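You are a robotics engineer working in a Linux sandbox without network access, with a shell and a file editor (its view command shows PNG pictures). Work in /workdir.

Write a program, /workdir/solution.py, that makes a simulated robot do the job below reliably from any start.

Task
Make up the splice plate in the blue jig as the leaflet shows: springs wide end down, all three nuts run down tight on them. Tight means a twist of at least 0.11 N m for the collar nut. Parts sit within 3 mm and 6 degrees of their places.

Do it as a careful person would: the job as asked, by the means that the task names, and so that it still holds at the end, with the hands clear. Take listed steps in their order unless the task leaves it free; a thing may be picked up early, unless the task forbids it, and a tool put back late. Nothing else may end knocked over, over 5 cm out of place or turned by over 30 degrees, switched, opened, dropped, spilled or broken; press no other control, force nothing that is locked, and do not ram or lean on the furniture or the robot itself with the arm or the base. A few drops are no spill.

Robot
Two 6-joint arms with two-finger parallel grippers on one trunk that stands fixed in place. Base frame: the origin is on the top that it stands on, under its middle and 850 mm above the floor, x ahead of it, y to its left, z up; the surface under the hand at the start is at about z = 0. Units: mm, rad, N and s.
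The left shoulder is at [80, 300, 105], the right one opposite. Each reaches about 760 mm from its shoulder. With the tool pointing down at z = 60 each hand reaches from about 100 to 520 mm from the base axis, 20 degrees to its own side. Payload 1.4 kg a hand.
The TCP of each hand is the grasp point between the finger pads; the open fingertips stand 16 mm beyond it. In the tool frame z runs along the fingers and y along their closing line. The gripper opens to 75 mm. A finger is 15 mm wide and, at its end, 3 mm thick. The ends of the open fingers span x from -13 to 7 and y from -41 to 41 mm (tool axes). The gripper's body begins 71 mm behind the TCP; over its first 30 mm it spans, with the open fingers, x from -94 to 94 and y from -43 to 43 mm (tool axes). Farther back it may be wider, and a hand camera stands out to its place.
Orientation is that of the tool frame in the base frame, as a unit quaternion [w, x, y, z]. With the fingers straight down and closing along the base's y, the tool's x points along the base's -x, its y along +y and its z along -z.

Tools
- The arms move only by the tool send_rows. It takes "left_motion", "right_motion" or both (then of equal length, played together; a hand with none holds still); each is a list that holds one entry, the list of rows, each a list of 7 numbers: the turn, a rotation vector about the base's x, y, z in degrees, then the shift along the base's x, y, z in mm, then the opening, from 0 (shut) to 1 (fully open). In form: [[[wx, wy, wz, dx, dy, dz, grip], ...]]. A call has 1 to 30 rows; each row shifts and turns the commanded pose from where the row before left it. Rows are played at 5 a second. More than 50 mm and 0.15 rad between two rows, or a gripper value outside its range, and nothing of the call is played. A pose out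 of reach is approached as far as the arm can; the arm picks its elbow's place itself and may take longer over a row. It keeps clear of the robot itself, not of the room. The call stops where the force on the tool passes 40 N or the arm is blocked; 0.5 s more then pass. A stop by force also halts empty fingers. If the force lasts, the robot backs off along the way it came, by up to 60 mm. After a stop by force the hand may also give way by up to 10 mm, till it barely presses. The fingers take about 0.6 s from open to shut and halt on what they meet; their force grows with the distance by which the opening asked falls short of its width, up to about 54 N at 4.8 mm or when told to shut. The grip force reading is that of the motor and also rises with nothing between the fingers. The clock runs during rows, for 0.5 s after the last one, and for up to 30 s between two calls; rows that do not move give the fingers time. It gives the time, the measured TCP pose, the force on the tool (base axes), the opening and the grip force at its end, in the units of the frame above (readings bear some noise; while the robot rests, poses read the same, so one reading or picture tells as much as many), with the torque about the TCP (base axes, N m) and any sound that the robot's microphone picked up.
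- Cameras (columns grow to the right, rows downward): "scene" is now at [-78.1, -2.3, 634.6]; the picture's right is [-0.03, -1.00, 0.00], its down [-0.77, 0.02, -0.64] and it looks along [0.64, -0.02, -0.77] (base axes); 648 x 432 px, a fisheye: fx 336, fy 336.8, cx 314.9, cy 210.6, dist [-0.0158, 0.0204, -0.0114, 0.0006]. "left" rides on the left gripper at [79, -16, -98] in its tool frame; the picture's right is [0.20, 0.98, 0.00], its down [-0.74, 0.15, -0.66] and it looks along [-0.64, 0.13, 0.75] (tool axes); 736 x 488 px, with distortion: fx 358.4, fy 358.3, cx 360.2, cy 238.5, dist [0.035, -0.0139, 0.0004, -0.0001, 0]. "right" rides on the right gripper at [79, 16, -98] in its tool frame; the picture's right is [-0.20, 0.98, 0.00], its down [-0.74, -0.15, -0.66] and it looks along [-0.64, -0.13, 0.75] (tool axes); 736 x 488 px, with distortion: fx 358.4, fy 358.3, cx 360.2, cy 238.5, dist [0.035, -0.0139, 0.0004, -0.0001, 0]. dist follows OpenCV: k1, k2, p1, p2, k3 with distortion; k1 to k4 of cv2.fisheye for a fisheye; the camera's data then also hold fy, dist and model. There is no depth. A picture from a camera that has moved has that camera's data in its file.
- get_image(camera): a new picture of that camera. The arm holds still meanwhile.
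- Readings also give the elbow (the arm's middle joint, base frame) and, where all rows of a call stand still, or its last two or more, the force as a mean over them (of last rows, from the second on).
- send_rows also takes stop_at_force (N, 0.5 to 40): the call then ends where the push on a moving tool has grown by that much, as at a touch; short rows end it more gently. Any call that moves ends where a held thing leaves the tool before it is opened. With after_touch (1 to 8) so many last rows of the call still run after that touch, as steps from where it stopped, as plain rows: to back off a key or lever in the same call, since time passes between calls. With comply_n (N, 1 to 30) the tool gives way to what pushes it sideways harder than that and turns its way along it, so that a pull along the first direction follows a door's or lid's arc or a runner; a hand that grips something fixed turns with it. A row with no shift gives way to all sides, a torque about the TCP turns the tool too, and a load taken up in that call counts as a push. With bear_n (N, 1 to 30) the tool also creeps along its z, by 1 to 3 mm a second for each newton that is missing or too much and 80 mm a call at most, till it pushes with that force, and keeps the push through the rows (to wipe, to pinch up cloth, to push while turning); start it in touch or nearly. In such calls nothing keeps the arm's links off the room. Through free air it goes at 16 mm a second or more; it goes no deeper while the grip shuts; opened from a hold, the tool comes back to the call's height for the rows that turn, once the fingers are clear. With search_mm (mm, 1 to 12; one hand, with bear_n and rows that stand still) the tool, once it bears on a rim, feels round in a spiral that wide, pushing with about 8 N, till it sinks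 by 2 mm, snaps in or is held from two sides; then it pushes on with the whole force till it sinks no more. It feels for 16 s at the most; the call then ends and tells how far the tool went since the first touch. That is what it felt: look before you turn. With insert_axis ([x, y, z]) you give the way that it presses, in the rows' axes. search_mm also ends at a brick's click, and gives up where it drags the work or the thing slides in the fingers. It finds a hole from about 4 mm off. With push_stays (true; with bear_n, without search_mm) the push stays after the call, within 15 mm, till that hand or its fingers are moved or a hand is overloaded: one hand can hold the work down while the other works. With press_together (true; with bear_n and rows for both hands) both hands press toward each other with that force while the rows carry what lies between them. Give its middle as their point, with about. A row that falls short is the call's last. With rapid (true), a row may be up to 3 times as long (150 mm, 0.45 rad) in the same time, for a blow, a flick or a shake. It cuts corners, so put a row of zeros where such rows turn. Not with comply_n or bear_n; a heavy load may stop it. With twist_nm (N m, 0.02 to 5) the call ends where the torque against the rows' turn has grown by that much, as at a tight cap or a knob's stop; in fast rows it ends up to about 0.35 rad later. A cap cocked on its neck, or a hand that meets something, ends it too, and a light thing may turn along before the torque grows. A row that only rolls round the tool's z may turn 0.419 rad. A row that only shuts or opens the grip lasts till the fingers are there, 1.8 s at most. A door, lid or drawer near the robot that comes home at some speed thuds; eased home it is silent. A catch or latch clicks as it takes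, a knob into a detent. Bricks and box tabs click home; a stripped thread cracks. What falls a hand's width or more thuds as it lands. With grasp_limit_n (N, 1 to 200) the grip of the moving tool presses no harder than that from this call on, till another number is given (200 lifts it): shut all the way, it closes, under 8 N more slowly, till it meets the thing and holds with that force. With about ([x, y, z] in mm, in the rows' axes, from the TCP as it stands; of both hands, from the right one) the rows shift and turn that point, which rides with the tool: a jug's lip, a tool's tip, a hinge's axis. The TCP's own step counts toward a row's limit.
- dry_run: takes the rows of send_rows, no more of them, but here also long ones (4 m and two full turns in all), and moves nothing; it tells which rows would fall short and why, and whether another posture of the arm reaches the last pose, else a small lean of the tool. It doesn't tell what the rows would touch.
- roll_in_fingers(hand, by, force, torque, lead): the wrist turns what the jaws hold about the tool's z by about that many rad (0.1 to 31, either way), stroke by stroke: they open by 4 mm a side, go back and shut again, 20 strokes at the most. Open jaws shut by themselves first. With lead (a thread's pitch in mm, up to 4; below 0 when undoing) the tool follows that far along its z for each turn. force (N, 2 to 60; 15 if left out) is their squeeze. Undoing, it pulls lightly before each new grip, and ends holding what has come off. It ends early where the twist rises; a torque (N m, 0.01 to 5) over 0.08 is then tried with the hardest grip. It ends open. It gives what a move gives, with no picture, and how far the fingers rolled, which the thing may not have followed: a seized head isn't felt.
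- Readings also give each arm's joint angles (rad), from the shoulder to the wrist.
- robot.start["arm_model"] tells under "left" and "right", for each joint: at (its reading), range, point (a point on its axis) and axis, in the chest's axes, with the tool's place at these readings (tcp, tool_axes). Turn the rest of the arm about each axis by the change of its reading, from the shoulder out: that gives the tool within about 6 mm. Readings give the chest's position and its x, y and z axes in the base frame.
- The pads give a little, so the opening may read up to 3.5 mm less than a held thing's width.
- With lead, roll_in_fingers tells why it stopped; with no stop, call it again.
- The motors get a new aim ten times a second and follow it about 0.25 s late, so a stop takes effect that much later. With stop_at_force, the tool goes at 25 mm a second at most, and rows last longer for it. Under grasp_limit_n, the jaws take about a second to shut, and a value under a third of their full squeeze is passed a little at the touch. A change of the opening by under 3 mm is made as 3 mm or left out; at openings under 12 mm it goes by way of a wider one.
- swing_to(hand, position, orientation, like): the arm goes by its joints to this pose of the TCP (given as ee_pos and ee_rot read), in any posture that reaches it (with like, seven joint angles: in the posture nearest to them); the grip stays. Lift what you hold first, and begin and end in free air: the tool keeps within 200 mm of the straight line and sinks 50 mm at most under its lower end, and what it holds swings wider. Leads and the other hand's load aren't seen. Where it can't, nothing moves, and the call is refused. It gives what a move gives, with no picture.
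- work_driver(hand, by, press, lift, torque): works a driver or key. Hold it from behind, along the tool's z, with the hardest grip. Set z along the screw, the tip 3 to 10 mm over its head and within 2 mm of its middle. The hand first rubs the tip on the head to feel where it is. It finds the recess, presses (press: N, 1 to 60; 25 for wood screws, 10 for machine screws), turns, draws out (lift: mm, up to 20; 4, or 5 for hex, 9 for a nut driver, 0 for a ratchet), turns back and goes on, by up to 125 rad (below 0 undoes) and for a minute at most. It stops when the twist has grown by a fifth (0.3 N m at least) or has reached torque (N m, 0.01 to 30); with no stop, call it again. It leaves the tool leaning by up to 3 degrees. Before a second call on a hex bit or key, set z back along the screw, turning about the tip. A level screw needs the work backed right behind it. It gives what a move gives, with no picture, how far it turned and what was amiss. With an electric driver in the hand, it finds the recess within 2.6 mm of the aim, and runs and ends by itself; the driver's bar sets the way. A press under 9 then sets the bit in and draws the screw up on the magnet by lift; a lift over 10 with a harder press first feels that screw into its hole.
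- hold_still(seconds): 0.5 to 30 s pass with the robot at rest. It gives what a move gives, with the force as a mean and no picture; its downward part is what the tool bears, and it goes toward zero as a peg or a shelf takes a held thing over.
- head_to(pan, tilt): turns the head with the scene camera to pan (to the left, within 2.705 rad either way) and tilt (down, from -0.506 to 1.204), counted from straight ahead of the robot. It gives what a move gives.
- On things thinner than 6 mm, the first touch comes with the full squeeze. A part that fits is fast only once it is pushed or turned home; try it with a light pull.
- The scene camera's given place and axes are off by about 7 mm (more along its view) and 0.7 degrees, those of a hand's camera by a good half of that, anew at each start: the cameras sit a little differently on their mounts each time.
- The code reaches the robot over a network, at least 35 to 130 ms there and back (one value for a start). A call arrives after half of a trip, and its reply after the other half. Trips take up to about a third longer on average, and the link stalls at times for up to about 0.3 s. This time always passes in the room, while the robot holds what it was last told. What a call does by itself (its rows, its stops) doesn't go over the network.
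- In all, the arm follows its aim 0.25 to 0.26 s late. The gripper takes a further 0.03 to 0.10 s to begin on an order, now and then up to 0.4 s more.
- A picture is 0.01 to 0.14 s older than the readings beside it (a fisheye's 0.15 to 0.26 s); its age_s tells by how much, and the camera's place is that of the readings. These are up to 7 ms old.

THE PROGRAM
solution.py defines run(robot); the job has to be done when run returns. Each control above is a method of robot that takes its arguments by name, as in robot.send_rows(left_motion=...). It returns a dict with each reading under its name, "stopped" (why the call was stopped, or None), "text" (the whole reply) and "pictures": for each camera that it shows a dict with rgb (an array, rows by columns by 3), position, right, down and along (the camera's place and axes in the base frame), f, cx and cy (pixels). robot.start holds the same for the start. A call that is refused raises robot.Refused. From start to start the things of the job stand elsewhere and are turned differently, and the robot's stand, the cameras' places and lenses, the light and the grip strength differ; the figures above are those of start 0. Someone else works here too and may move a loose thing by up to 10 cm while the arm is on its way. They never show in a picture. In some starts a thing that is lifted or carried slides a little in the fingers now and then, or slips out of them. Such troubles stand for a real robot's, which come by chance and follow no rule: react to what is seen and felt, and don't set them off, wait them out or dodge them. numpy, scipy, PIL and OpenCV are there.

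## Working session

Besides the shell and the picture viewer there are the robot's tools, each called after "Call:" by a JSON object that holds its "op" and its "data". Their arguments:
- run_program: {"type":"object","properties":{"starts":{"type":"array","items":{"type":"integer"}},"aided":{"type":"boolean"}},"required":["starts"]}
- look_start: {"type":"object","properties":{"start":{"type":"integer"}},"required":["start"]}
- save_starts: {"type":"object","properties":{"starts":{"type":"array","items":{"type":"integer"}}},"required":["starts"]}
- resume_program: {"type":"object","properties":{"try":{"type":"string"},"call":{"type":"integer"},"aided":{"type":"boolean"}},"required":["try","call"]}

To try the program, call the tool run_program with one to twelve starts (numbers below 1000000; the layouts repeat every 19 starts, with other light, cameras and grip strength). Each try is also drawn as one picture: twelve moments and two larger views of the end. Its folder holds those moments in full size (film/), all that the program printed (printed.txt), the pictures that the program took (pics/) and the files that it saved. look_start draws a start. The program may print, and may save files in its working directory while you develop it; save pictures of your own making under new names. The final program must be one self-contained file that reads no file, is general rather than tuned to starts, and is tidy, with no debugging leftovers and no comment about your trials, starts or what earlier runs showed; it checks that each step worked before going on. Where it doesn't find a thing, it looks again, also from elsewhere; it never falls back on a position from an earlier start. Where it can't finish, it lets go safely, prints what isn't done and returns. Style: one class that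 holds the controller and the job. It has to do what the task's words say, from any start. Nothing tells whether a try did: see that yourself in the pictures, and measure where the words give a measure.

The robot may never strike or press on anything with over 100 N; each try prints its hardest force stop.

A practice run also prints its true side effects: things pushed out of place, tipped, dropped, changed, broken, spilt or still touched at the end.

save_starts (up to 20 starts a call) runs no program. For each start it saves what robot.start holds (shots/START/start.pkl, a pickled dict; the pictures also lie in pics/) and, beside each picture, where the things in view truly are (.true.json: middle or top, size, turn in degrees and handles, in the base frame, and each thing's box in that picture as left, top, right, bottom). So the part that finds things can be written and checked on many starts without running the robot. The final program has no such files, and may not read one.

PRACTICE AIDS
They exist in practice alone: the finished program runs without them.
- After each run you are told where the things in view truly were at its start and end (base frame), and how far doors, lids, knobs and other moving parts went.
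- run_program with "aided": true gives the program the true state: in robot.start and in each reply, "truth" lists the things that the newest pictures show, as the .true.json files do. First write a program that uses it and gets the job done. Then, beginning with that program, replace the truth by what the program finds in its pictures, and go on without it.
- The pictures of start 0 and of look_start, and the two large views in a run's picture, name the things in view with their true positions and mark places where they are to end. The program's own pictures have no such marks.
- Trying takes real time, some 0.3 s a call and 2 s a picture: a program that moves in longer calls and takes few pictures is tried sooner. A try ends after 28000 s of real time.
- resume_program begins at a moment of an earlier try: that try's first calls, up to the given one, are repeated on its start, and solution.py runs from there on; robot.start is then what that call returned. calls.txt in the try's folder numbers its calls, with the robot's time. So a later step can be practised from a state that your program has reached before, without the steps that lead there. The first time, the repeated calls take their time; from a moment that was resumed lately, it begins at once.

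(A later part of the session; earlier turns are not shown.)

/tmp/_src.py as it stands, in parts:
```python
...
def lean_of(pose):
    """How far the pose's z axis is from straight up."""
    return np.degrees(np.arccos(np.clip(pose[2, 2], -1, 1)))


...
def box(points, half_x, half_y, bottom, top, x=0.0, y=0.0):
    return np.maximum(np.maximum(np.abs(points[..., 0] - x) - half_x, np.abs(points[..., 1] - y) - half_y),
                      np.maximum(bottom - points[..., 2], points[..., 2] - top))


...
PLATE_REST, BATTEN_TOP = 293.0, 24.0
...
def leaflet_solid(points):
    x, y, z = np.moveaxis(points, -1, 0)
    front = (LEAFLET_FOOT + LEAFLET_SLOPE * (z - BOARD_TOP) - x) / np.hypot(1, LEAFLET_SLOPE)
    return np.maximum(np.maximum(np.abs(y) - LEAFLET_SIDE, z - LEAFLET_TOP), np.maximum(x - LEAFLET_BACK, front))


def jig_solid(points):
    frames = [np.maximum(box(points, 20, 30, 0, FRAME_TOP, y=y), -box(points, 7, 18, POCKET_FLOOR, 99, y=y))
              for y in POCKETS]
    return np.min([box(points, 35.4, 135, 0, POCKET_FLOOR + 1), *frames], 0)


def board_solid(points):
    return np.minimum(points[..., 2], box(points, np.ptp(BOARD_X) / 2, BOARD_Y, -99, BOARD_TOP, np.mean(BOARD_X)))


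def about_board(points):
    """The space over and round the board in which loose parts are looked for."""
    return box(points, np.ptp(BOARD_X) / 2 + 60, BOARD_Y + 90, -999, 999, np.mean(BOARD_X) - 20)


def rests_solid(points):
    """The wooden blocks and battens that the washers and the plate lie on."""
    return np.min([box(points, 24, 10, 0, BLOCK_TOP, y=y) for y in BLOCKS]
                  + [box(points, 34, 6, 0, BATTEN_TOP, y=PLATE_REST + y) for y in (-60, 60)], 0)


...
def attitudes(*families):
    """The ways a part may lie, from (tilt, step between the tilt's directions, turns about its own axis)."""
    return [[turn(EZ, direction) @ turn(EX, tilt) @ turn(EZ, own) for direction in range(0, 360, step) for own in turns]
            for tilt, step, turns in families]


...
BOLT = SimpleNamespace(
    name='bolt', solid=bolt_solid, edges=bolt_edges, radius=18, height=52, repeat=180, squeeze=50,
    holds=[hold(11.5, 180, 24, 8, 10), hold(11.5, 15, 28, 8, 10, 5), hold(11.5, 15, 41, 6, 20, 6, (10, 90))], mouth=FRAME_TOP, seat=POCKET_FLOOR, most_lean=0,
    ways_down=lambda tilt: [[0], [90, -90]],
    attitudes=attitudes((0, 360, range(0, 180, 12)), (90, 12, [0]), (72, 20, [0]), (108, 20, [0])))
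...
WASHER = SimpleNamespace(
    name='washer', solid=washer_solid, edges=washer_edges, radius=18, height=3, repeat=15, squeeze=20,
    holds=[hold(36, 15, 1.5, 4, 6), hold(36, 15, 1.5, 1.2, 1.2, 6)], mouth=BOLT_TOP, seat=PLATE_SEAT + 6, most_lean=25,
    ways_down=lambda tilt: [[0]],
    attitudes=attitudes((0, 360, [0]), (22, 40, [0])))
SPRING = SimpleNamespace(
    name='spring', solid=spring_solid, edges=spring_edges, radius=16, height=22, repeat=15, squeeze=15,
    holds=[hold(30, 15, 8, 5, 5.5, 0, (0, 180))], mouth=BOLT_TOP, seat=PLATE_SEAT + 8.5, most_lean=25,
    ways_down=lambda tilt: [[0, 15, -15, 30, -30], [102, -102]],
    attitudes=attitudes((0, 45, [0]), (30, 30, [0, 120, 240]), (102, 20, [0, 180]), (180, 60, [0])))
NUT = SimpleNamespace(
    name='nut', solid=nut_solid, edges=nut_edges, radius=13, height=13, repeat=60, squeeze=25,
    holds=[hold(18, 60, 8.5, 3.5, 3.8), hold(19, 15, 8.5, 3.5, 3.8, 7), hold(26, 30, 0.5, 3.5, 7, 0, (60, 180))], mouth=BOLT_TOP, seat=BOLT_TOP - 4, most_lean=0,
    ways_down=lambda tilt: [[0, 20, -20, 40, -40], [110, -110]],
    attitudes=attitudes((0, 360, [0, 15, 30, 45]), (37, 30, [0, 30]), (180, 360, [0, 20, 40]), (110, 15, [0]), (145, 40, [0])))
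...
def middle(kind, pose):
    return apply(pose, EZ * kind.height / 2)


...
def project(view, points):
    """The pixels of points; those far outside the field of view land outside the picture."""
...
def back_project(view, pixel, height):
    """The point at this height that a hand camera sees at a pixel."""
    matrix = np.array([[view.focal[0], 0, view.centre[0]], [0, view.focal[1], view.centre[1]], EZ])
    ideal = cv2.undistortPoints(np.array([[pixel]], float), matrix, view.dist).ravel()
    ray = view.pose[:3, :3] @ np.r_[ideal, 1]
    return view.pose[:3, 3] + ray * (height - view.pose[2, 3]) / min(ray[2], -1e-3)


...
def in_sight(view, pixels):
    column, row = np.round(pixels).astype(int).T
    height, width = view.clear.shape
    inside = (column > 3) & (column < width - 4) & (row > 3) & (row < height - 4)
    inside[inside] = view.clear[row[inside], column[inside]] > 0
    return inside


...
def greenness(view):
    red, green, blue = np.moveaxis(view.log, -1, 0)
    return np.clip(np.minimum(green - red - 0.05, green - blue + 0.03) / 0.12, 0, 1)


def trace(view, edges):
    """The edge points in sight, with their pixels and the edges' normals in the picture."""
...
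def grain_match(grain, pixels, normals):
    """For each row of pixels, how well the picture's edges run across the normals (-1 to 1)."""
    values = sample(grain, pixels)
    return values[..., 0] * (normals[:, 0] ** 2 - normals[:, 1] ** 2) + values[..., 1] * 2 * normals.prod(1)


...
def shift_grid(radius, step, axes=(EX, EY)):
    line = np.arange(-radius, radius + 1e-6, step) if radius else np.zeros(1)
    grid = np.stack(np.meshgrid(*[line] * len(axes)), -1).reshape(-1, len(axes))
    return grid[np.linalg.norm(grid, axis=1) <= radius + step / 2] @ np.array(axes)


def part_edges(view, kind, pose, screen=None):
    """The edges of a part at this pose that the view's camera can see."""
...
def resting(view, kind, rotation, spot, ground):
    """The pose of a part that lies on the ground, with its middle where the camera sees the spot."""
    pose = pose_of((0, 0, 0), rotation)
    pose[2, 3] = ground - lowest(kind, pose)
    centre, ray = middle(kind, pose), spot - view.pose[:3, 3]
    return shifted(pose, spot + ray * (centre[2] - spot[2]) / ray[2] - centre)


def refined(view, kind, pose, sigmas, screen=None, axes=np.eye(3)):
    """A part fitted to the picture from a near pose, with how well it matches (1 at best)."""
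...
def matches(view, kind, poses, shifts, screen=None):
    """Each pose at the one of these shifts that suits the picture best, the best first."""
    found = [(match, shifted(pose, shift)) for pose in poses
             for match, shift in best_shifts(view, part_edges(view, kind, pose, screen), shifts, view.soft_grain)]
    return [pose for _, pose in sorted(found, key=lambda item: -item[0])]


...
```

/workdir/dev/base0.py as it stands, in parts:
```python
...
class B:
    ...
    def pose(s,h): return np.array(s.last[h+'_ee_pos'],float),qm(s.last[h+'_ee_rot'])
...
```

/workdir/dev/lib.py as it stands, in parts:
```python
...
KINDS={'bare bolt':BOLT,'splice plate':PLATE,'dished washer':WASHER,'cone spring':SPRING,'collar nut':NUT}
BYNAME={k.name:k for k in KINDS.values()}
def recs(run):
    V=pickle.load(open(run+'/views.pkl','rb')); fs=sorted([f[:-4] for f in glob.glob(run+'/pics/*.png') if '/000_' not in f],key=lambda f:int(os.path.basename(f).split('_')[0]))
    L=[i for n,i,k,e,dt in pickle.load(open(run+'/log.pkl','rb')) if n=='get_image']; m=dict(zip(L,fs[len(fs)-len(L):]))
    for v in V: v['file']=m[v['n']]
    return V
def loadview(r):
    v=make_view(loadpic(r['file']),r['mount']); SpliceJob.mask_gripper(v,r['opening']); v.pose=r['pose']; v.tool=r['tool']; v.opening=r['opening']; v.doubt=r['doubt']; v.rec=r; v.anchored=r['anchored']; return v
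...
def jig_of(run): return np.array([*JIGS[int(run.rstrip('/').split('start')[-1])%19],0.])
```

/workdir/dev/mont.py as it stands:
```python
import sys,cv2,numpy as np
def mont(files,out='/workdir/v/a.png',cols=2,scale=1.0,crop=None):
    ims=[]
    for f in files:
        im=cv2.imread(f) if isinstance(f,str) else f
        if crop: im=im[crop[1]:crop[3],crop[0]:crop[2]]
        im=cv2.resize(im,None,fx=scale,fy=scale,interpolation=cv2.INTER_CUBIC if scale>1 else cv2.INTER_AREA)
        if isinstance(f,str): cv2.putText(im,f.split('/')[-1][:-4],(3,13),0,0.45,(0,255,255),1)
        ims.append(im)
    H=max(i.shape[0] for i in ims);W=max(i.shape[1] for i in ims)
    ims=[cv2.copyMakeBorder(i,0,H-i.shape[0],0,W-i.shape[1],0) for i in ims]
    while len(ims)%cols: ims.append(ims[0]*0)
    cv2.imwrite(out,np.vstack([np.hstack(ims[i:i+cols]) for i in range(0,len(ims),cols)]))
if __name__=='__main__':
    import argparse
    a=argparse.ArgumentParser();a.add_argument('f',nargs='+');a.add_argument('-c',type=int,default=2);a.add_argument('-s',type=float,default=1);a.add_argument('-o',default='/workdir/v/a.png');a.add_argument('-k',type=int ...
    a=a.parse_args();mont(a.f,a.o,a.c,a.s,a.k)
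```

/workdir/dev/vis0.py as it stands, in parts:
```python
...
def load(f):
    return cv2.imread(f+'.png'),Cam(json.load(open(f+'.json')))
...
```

View /workdir/v/a.png

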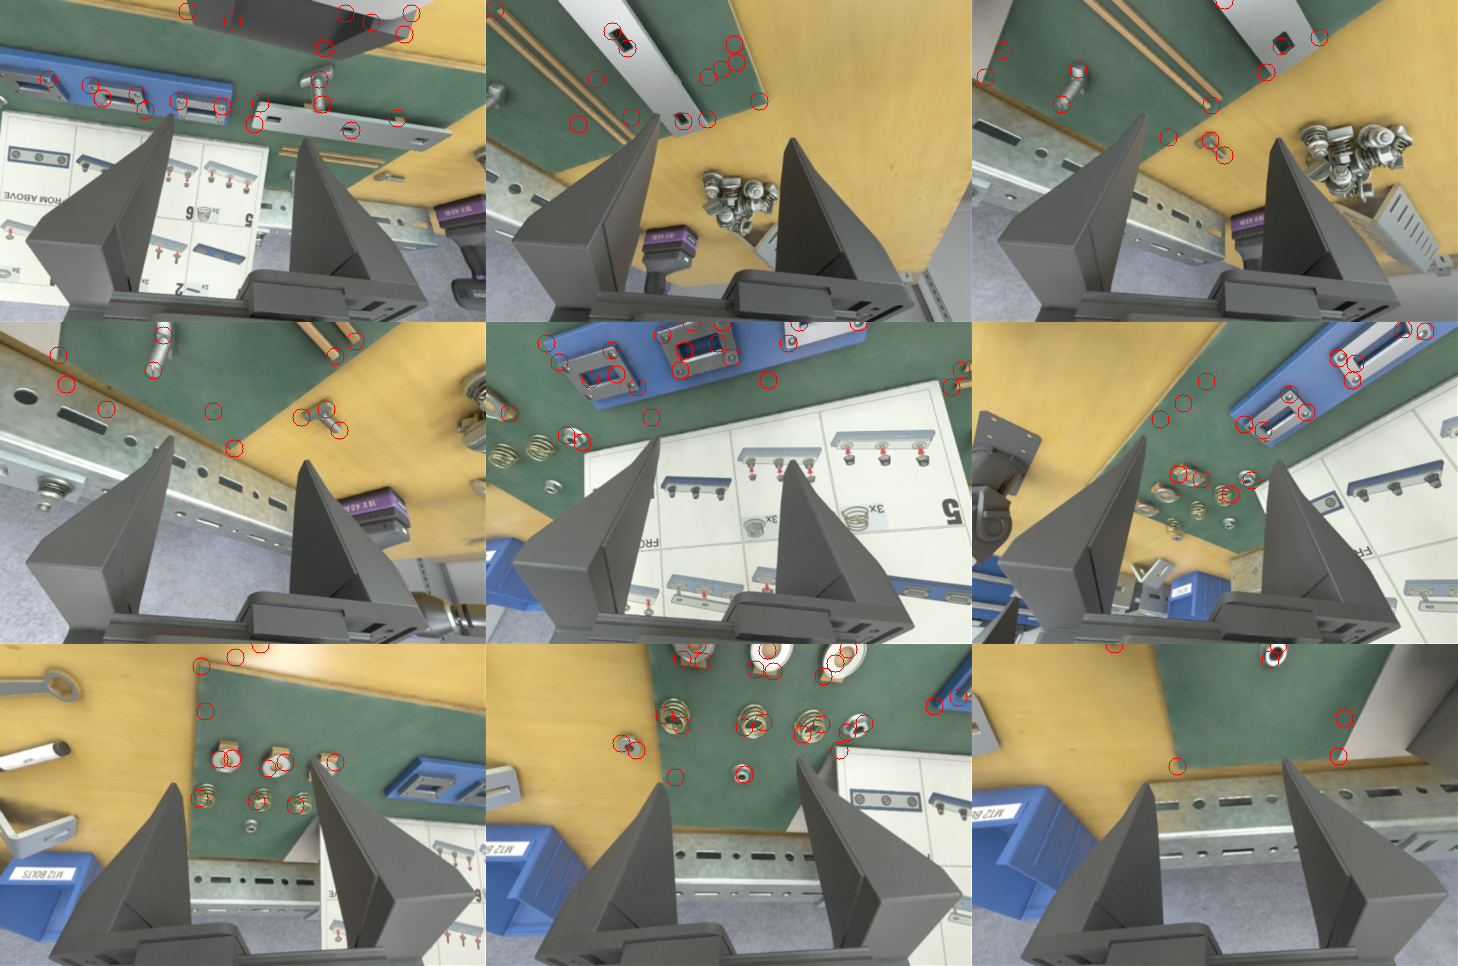

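```bash
cd /workdir/dev; cat > det2.py <<'E'
from lib import *
import time
from multiprocessing import Pool
def spots2(view):
    size=np.linalg.norm(view.grain,axis=2); grain=view.grain*(view.clear*np.clip((size-0.45)/0.3,0,1))[...,None]
    busy = (cv2.GaussianBlur(np.linalg.norm(grain, axis=2), (0, 0), 11) - np.linalg.norm(cv2.GaussianBlur(grain, (0, 0), 11), axis=2))
    rows, columns = np.nonzero((busy > 0.03) & (busy == cv2.dilate(busy, np.ones((31, 31)))))
    eye = view.pose[:3, 3]; out=[]
    for p in zip(columns,rows):
        s=back_project(view,p,20.)
        if np.linalg.norm(s - eye) < 400 and about_board(s) < 0 and s[0]<290 and leaflet_solid(np.linspace(s, eye, 20)).min() > 0: out.append((busy[p[1],p[0]],s,p))
    return out
if __name__=='__main__':
  tr=[];fa=[]
  for run in sorted(glob.glob('/workdir/runs/009_*')):
    if not os.path.exists(run+'/views.pkl'): continue
    J=jig_of(run)
    for r in recs(run):
        if r['tag']=='cal': continue
        v=loadview(r); T=[t for t in r['truth'] if t['name'] in KINDS and t['name']!='splice plate']; S=spots2(v); used=set()
        for t in T:
            c=t['centre']-J; d=np.linalg.norm(c-v.pose[:3,3]); px=project(v,c)
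            near=[(b,np.linalg.norm(np.array(p)-px)*d/358,i) for i,(b,s,p) in enumerate(S) if np.linalg.norm(np.array(p)-px)*d/358<30]; used|={n[2] for n in near}
            if d<330 and in_sight(v,project(v,c+np.array([[0,0,0],[18,0,0],[-18,0,0],[0,18,0],[0,-18,0],[0,0,t['size'][2]/2]]))).all() and leaflet_solid(np.linspace(c,v.pose[:3,3],20)).min()>0:
                tr.append((t['name'],*(max(near)[:2] if near else (0,0)),run[-2:],r['n']))
        fa+=[(b,s,run[-2:],r['n']) for i,(b,s,p) in enumerate(S) if i not in used and jig_solid(s*[1,1,0]+[0,0,5])>10 and box(s,36,137,-99,99,0,PLATE_REST)>0]
  for k in KINDS: print(k,np.sort([t[1] for t in tr if t[0]==k]),np.sort([t[2] for t in tr if t[0]==k])[-8:])
  print([t for t in tr if t[1]<.06])
  print(len(fa),np.histogram([f[0] for f in fa],[.03,.04,.05,.06,.08,.1,.15,1])[0])
  for f in sorted(fa,key=lambda f:-f[0])[:25]: print('%.2f'%f[0],f[1].round(),f[2:])
E
time python det2.py
```

```text
bare bolt [0.32 0.33 0.35 0.35 0.36 0.39 0.4  0.4  0.42 0.43 0.43 0.44 0.44 0.45 0.46 0.46 0.47 0.47 0.47 0.5  0.51 0.53 0.54 0.56 0.57 0.58 0.58 0.59 0.61 0.61 0.62 0.62 0.63 0.65 0.68 0.68] [21.83 23.05 24.32 24.4  24.44 25.36 25.37 27.65]
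splice plate [] []
dished washer [0.27 0.33 0.33 0.33 0.33 0.34 0.35 0.35 0.36 0.36 0.37 0.37 0.37 0.37 0.37 0.38 0.38 0.38 0.38 0.38 0.38 0.38 0.39 0.39 0.39 0.39 0.39 0.39 0.4  0.4  0.41 0.41 0.41 0.42 0.42 0.42 0.42 0.43 0.43
 0.44 0.44 0.44 0.45 0.45 0.45 0.45 0.45 0.45 0.46 0.47 0.47 0.47 0.47 0.47 0.48 0.51 0.54] [27.3  27.49 28.2  28.49 28.82 28.83 28.95 29.23]
cone spring [0.27 0.37 0.4  0.41 0.42 0.42 0.42 0.43 0.43 0.43 0.43 0.43 0.44 0.44 0.44 0.45 0.45 0.45 0.46 0.46 0.47 0.47 0.47 0.47 0.47 0.48 0.48 0.48 0.49 0.49 0.49 0.5  0.5  0.5  0.5  0.5  0.51 0.51 0.51
 0.51 0.51 0.52 0.52 0.52 0.53 0.53 0.54 0.54 0.55 0.56 0.56 0.56 0.56 0.56 0.56 0.56 0.57 0.57 0.58 0.58 0.58 0.58 0.58 0.59 0.59 0.61 0.61 0.62 0.65] [17.81 17.83 18.33 18.61 20.08 22.49 23.93 29.73]
collar nut [0.   0.3  0.35 0.44 0.46 0.46 0.46 0.47 0.47 0.47 0.48 0.49 0.49 0.49 0.5  0.5  0.5  0.51 0.52 0.53 0.53 0.53 0.54 0.54 0.54 0.55 0.55 0.56 0.57 0.58 0.59 0.59 0.61 0.61 0.62 0.63 0.65 0.65 0.66
 0.66 0.69 0.7  0.7  0.7  0.71 0.72 0.74 0.76 0.76 0.77 0.79] [10.91 11.34 11.44 12.27 13.79 14.06 16.06 19.74]
[('collar nut', 0, 0, 't8', 40)]
227 [ 14   5   3   6  10  29 160]
0.59 [174. 279.  20.] ('11', 63)
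0.58 [  15. -332.   20.] ('t1', 46)
0.56 [  64. -418.   20.] ('11', 48)
0.53 [  91. -222.   20.] ('t1', 46)
0.51 [  16. -376.   20.] ('t1', 56)
0.50 [  18. -311.   20.] ('18', 59)
0.49 [169. 259.  20.] ('t1', 27)
0.47 [ -21. -268.   20.] ('t8', 36)
0.46 [  15. -248.   20.] ('18', 33)
0.46 [  20. -376.   20.] ('18', 52)
0.45 [  98. -207.   20.] ('t5', 40)
0.43 [  16. -311.   20.] ('11', 52)
0.42 [-102. -424.   20.] ('18', 38)
0.42 [  18. -249.   20.] ('11', 33)
0.42 [  18. -246.   20.] ('18', 59)
0.42 [ 283. -234.   20.] ('11', 52)
0.42 [  17. -265.   20.] ('t1', 40)
0.41 [166. 259.  20.] ('t1', 67)
0.41 [ 96. 210.  20.] ('18', 61)
0.41 [274. 266.  20.] ('t5', 26)
0.41 [176. 279.  20.] ('11', 59)
0.40 [-175.  272.   20.] ('t8', 24)
0.40 [  99. -205.   20.] ('t1', 40)
0.40 [ 100. -207.   20.] ('18', 40)
0.39 [  99. -212.   20.] ('t8', 58)
real	0m10.323s
user	0m9.601s
sys	0m0.339s
```

```bash
cd /workdir/dev; cat > det3.py <<'E'
from lib import *
from det2 import spots2
import time
from multiprocessing import Pool
def grounds(spot):
    pts=spot*[1,1,0]+shift_grid(24,12)+[0,0,6]; on=board_solid(pts)<0
    g=[12.]*int(on.any())+[0.]*int((~on).any())
    if (rests_solid(spot*[1,1,0]+shift_grid(24,6)+[0,0,16])<0).any(): g.append(21.)
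    return g
def feats(v,th):
    E=part_edges(v,th.kind,th.pose); shown,px,n=trace(v,E)
    if len(px)<8: return None
    m=grain_match(v.grain,px[None],n)[0]; a=np.arctan2(n[:,1],n[:,0])
    w=np.cos(a[None]-np.radians(np.arange(0,180,22.5))[:,None])**4
    bal=((w@m)/(w.sum(1)+1)).min()
    mask=np.zeros(v.clear.shape,np.uint8); cv2.fillConvexPoly(mask,cv2.convexHull(px.round().astype(np.int32)),1)
    s=358/np.linalg.norm(middle(th.kind,th.pose)-v.pose[:3,3]); k=lambda r:cv2.getStructuringElement(cv2.MORPH_ELLIPSE,(2*int(r*s)+1,)*2)
    ring=(cv2.dilate(mask,k(7))>0)&(cv2.dilate(mask,k(2.5))==0)&(v.clear>0); strong=np.linalg.norm(v.grain,axis=2)>.6
    L=v.log[mask>0]; return dict(bal=bal,ring=strong[ring].mean() if ring.any() else 1,warm=np.median(L[:,0]-L[:,2]),green=greenness(v)[mask>0].mean())
def work(a):
    run,r=a; J=jig_of(run); v=loadview(r); T=[t for t in r['truth'] if t['name'] in KINDS and t['name']!='splice plate']; out=[]
    for b,sp,p in spots2(v):
        if b<.2 or jig_solid(sp*[1,1,0]+[0,0,5])<8 or box(sp,30,130,-99,99,0,PLATE_REST)<0 or np.linalg.norm(sp-v.pose[:3,3])>340: continue
        for kind in (BOLT,NUT,SPRING,WASHER):
          for family in range(len(kind.attitudes)):
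            G=grounds(sp); poses=[resting(v,kind,R,sp,G[0]) for R in kind.attitudes[family]]; best=None
            for rough in matches(v,kind,poses,shift_grid(26,1.5))[:2]:
                for g in G:
                    pose=resting(v,kind,rough[:3,:3],middle(kind,rough),g); tilt=.5 if lean_of(pose)%180==0 else 8
                    th=refined(v,kind,pose,(3,3,tilt/4+.7,tilt,tilt,15)); f=feats(v,th)
                    if f is None: continue
                    c=middle(kind,th.pose); t=min(T,key=lambda t:np.linalg.norm(t['centre']-J-c)) if T else None
                    e=np.linalg.norm(t['centre']-J-c) if T else 99
                    ok=e<7 and KINDS[t['name']] is kind and abs(lean_of(th.pose)-t['tilt'])<12
                    out.append(dict(run=run,n=r['n'],spot=tuple(sp.round()),kind=kind.name,family=family,g=g,pose=th.pose,match=th.match,share=th.share,ok=ok,e=e,t=t,d=np.linalg.norm(c-v.pose[:3,3]),**f))
    return out
if __name__=='__main__':
    A=[(run,r) for run in sorted(glob.glob('/workdir/runs/009_*')) if os.path.exists(run+'/views.pkl') for r in recs(run) if r['tag']!='cal']
    cv2.setNumThreads(1)
    pickle.dump(sum(Pool(2).map(work,A,1),[]),open('/tmp/det3.pkl','wb'))
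E
time OMP_NUM_THREADS=1 OPENBLAS_NUM_THREADS=1 python det3.py
```

```text
Still running in the background as job /tmp/bash_jobs.1000/c2d643ccb9af (pid 3717).
```

```bash
cd /workdir/dev; cat /tmp/bash_jobs.1000/c2d643ccb9af/stderr; cat > det4.py <<'E'
from lib import *
import collections
D=pickle.load(open('/tmp/det3.pkl','rb')); S=collections.defaultdict(list)
for d in D: S[d['run'],d['n'],d['spot']].append(d)
def ev(score,show=0):
    R=collections.defaultdict(list)
    for key,L in S.items():
        b=max(L,key=score); b['s']=score(b); hasok=any(d['ok'] for d in L); near=min(d['e'] for d in L)
        R['ok'+b['kind'] if b['ok'] else 'wrong' if hasok else 'nofit' if b['e']<30 else 'false'].append((b,max([d for d in L if d['ok']],key=score,default=None)))
    for k in sorted(R):
        s=np.sort([b['s'] for b,_ in R[k]]); print(' ',k,len(s),s[:6] if k[:2]=='ok' else s[-8:],'med %.2f'%np.median(s))
    for k in ('wrong','nofit','false'):
        for b,o in sorted(R[k],key=lambda x:-x[0]['s'])[:show]:
            print(k,b['run'][-2:],b['n'],b['kind'],b['family'],'g',b['g'],'s%.2f m%.2f b%.2f ring%.2f sh%.2f warm%.2f gr%.2f d%.0f'%(b['s'],b['match'],b['bal'],b['ring'],b['share'],b['warm'],b['green'],b['d']),middle(BYNAME[b['kind']],b['pose']).round(),'| e%.0f'%b['e'],b['t'] and (b['t']['name'],b['t']['tilt']),o and 'ok %.2f'%score(o))
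if __name__=='__main__':
    print(len(S))
    ev(lambda d:d['match']*min(1,d['share']+.25)*(.95 if d['family'] else 1))
    print(); ev(lambda d:(d['match']+d['bal'])/2*min(1,d['share']+.25)*(.9 if d['family'] else 1),12)
    for k in ('bolt','nut','spring','washer'):
        a=np.array([[d['warm'],d['green'],d['ring']] for d in D if d['ok'] and d['kind']==k and d['match']>.4]); print(k,np.percentile(a,[0,5,50,95,100],axis=0).T)
E
python det4.py
```

```text
real	10m53.630s
user	21m30.686s
sys	0m0.709s
641
  false 85 [0.67 0.69 0.69 0.73 0.73 0.76 0.79 0.8 ] med 0.52
  nofit 24 [0.6  0.7  0.7  0.78 0.86 0.87 0.91 0.91] med 0.49
  okbolt 52 [0.38 0.43 0.45 0.46 0.48 0.49] med 0.59
  oknut 94 [0.45 0.54 0.55 0.55 0.56 0.57] med 0.82
  okspring 131 [0.39 0.41 0.49 0.51 0.56 0.58] med 0.88
  okwasher 200 [0.64 0.64 0.65 0.67 0.67 0.68] med 0.89
  wrong 55 [0.82 0.84 0.85 0.89 0.92 0.92 0.92 0.92] med 0.60

  false 82 [0.36 0.37 0.38 0.4  0.4  0.43 0.44 0.44] med 0.29
  nofit 27 [0.52 0.62 0.62 0.74 0.83 0.84 0.87 0.88] med 0.35
  okbolt 55 [0.28 0.28 0.32 0.33 0.37 0.39] med 0.55
  oknut 95 [0.27 0.3  0.42 0.5  0.51 0.52] med 0.77
  okspring 130 [0.34 0.36 0.43 0.44 0.47 0.5 ] med 0.85
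  okwasher 201 [0.44 0.51 0.51 0.52 0.52 0.6 ] med 0.86
  wrong 51 [0.74 0.8  0.82 0.83 0.85 0.85 0.88 0.88] med 0.57
wrong 11 40 washer 0 g 12.0 s0.88 m0.92 b0.85 ring0.48 sh0.75 warm0.05 gr0.01 d277 [  -0. -251.   14.] | e10 ('dished washer', 0) ok 0.85
wrong 11 40 washer 0 g 12.0 s0.88 m0.92 b0.85 ring0.48 sh0.75 warm0.05 gr0.01 d277 [  -0. -251.   14.] | e10 ('dished washer', 0) ok 0.86
wrong t5 40 washer 1 g 12.0 s0.85 m0.96 b0.93 ring0.38 sh0.86 warm0.07 gr0.01 d200 [  -1. -252.   18.] | e5 ('dished washer', 0) ok 0.59
wrong t5 40 washer 1 g 12.0 s0.85 m0.96 b0.93 ring0.38 sh0.86 warm0.07 gr0.01 d200 [  -1. -252.   19.] | e5 ('dished washer', 0) ok 0.67
wrong t8 58 washer 1 g 12.0 s0.83 m0.94 b0.91 ring0.41 sh0.92 warm0.05 gr0.02 d202 [  -0. -257.   20.] | e4 ('dished washer', 0) ok 0.65
wrong t1 38 washer 0 g 12.0 s0.82 m0.85 b0.79 ring0.49 sh1.00 warm0.00 gr0.03 d324 [   8. -318.   14.] | e12 ('dished washer', 0) ok 0.82
wrong 18 54 washer 0 g 12.0 s0.80 m0.85 b0.76 ring0.31 sh0.76 warm0.16 gr0.00 d206 [  -1. -249.   14.] | e11 ('dished washer', 0) ok 0.53
wrong t5 46 washer 0 g 12.0 s0.74 m0.81 b0.76 ring0.62 sh0.70 warm0.05 gr0.01 d280 [   8. -332.   14.] | e17 ('dished washer', 0) ok 0.73
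wrong t1 56 washer 0 g 12.0 s0.74 m0.84 b0.68 ring0.61 sh0.72 warm0.00 gr0.08 d293 [   3. -396.   14.] | e15 ('dished washer', 0) ok 0.71
wrong t1 56 washer 0 g 12.0 s0.74 m0.84 b0.67 ring0.62 sh0.72 warm-0.00 gr0.08 d293 [   3. -396.   14.] | e15 ('dished washer', 0) ok 0.71
wrong t1 38 spring 0 g 0.0 s0.74 m0.84 b0.63 ring0.32 sh0.93 warm0.23 gr0.05 d313 [ -93. -212.   11.] | e16 ('cone spring', 0) ok 0.62
wrong t1 56 washer 0 g 12.0 s0.73 m0.83 b0.66 ring0.61 sh0.72 warm0.00 gr0.08 d293 [   2. -396.   14.] | e14 ('dished washer', 0) ok 0.71
nofit t8 46 spring 0 g 12.0 s0.88 m0.91 b0.85 ring0.02 sh1.00 warm0.30 gr0.14 d269 [ 200. -397.   23.] | e8 ('cone spring', 0) None
nofit t8 46 spring 0 g 12.0 s0.87 m0.91 b0.84 ring0.01 sh1.00 warm0.30 gr0.15 d269 [ 200. -397.   23.] | e7 ('cone spring', 0) None
nofit t8 46 spring 0 g 12.0 s0.84 m0.87 b0.81 ring0.09 sh1.00 warm0.28 gr0.17 d256 [ 172. -325.   23.] | e7 ('cone spring', 0) None
nofit t8 46 spring 0 g 12.0 s0.83 m0.86 b0.79 ring0.09 sh1.00 warm0.28 gr0.17 d256 [ 173. -325.   23.] | e8 ('cone spring', 0) None
nofit t1 46 nut 0 g 12.0 s0.74 m0.78 b0.71 ring0.10 sh1.00 warm-0.04 gr0.33 d266 [ 201. -354.   18.] | e9 ('collar nut', 0) None
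nofit t8 46 nut 1 g 0.0 s0.62 m0.73 b0.64 ring0.22 sh0.83 warm0.10 gr0.05 d262 [ 139. -442.   13.] | e7 ('collar nut', 36) None
nofit t8 46 nut 1 g 0.0 s0.62 m0.73 b0.63 ring0.23 sh0.83 warm0.10 gr0.05 d262 [ 139. -442.   13.] | e7 ('collar nut', 36) None
nofit t5 42 nut 4 g 12.0 s0.52 m0.81 b0.67 ring0.67 sh0.53 warm0.02 gr0.03 d270 [   5. -384.   21.] | e5 ('dished washer', 0) None
nofit 18 50 spring 0 g 21.0 s0.48 m0.84 b0.55 ring0.13 sh0.44 warm0.11 gr0.01 d176 [   0. -316.   32.] | e10 ('dished washer', 0) None
nofit t8 48 spring 1 g 12.0 s0.42 m0.94 b0.56 ring0.25 sh0.38 warm0.04 gr0.03 d197 [   6. -257.   29.] | e9 ('dished washer', 0) None
nofit 18 59 bolt 0 g 12.0 s0.38 m0.53 b0.23 ring0.33 sh1.00 warm0.12 gr0.02 d253 [ 75. -31.  38.] | e13 ('bare bolt', 0) None
nofit 11 63 washer 0 g 12.0 s0.37 m0.49 b0.40 ring0.09 sh0.58 warm-0.07 gr0.68 d285 [193. 281.  14.] | e25 ('bare bolt', 0) None
false t5 56 washer 1 g 0.0 s0.44 m0.84 b0.15 ring0.45 sh1.00 warm0.46 gr0.00 d299 [305. 243.   8.] | e170 ('bare bolt', 0) None
false 18 48 bolt 1 g 12.0 s0.44 m0.69 b0.64 ring0.40 sh0.48 warm0.14 gr0.07 d273 [ 106. -183.   17.] | e73 ('collar nut', 0) None
false t5 26 bolt 3 g 0.0 s0.43 m0.55 b0.42 ring0.15 sh1.00 warm-0.03 gr0.84 d298 [ 44. 413.  11.] | e129 ('bare bolt', 0) None
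false 11 59 washer 1 g 0.0 s0.40 m0.83 b0.06 ring0.16 sh1.00 warm0.07 gr0.57 d358 [-67. 431.   6.] | e213 ('bare bolt', 0) None
false t5 52 washer 1 g 12.0 s0.40 m0.76 b0.12 ring0.17 sh1.00 warm0.05 gr0.56 d311 [-52. 408.  19.] | e73 ('bare bolt', 0) None
false 18 67 bolt 1 g 0.0 s0.38 m0.48 b0.38 ring0.06 sh0.84 warm0.02 gr0.71 d297 [-56. 422.   6.] | e228 ('bare bolt', 0) None
false 11 61 spring 0 g 12.0 s0.37 m0.43 b0.34 ring0.20 sh0.70 warm0.15 gr0.44 d281 [ 98. 399.  23.] | e104 ('bare bolt', 90) None
false t5 26 bolt 2 g 0.0 s0.36 m0.44 b0.36 ring0.28 sh1.00 warm0.65 gr0.00 d317 [-53. 438.  12.] | e104 ('bare bolt', 0) None
false t5 42 nut 4 g 0.0 s0.36 m0.42 b0.38 ring0.12 sh1.00 warm-0.05 gr0.64 d299 [ -91. -419.   10.] | e33 ('collar nut', 0) None
false 18 61 nut 4 g 12.0 s0.36 m0.52 b0.27 ring0.41 sh1.00 warm-0.00 gr0.57 d302 [264. 223.  22.] | e122 ('bare bolt', 0) None
false t5 24 bolt 3 g 12.0 s0.36 m0.53 b0.26 ring0.26 sh1.00 warm-0.09 gr0.89 d291 [-69. 400.  22.] | e66 ('bare bolt', 0) None
false 18 63 bolt 0 g 12.0 s0.35 m0.47 b0.24 ring0.13 sh1.00 warm0.00 gr0.79 d229 [185. 218.  38.] | e44 ('bare bolt', 0) None
bolt [[-0.05 -0.03  0.04  0.33  0.46]
 [ 0.    0.01  0.26  0.38  0.43]
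 [ 0.    0.01  0.11  0.39  0.59]]
nut [[-0.04 -0.04  0.02  0.11  0.52]
 [ 0.    0.    0.14  0.22  0.48]
 [ 0.    0.    0.05  0.34  0.65]]
spring [[0.02 0.17 0.28 0.65 0.78]
 [0.   0.   0.1  0.28 0.56]
 [0.   0.01 0.11 0.32 0.47]]
washer [[-0.04  0.    0.06  0.15  0.17]
 [ 0.    0.    0.02  0.07  0.11]
 [ 0.24  0.33  0.46  0.6   0.7 ]]
```

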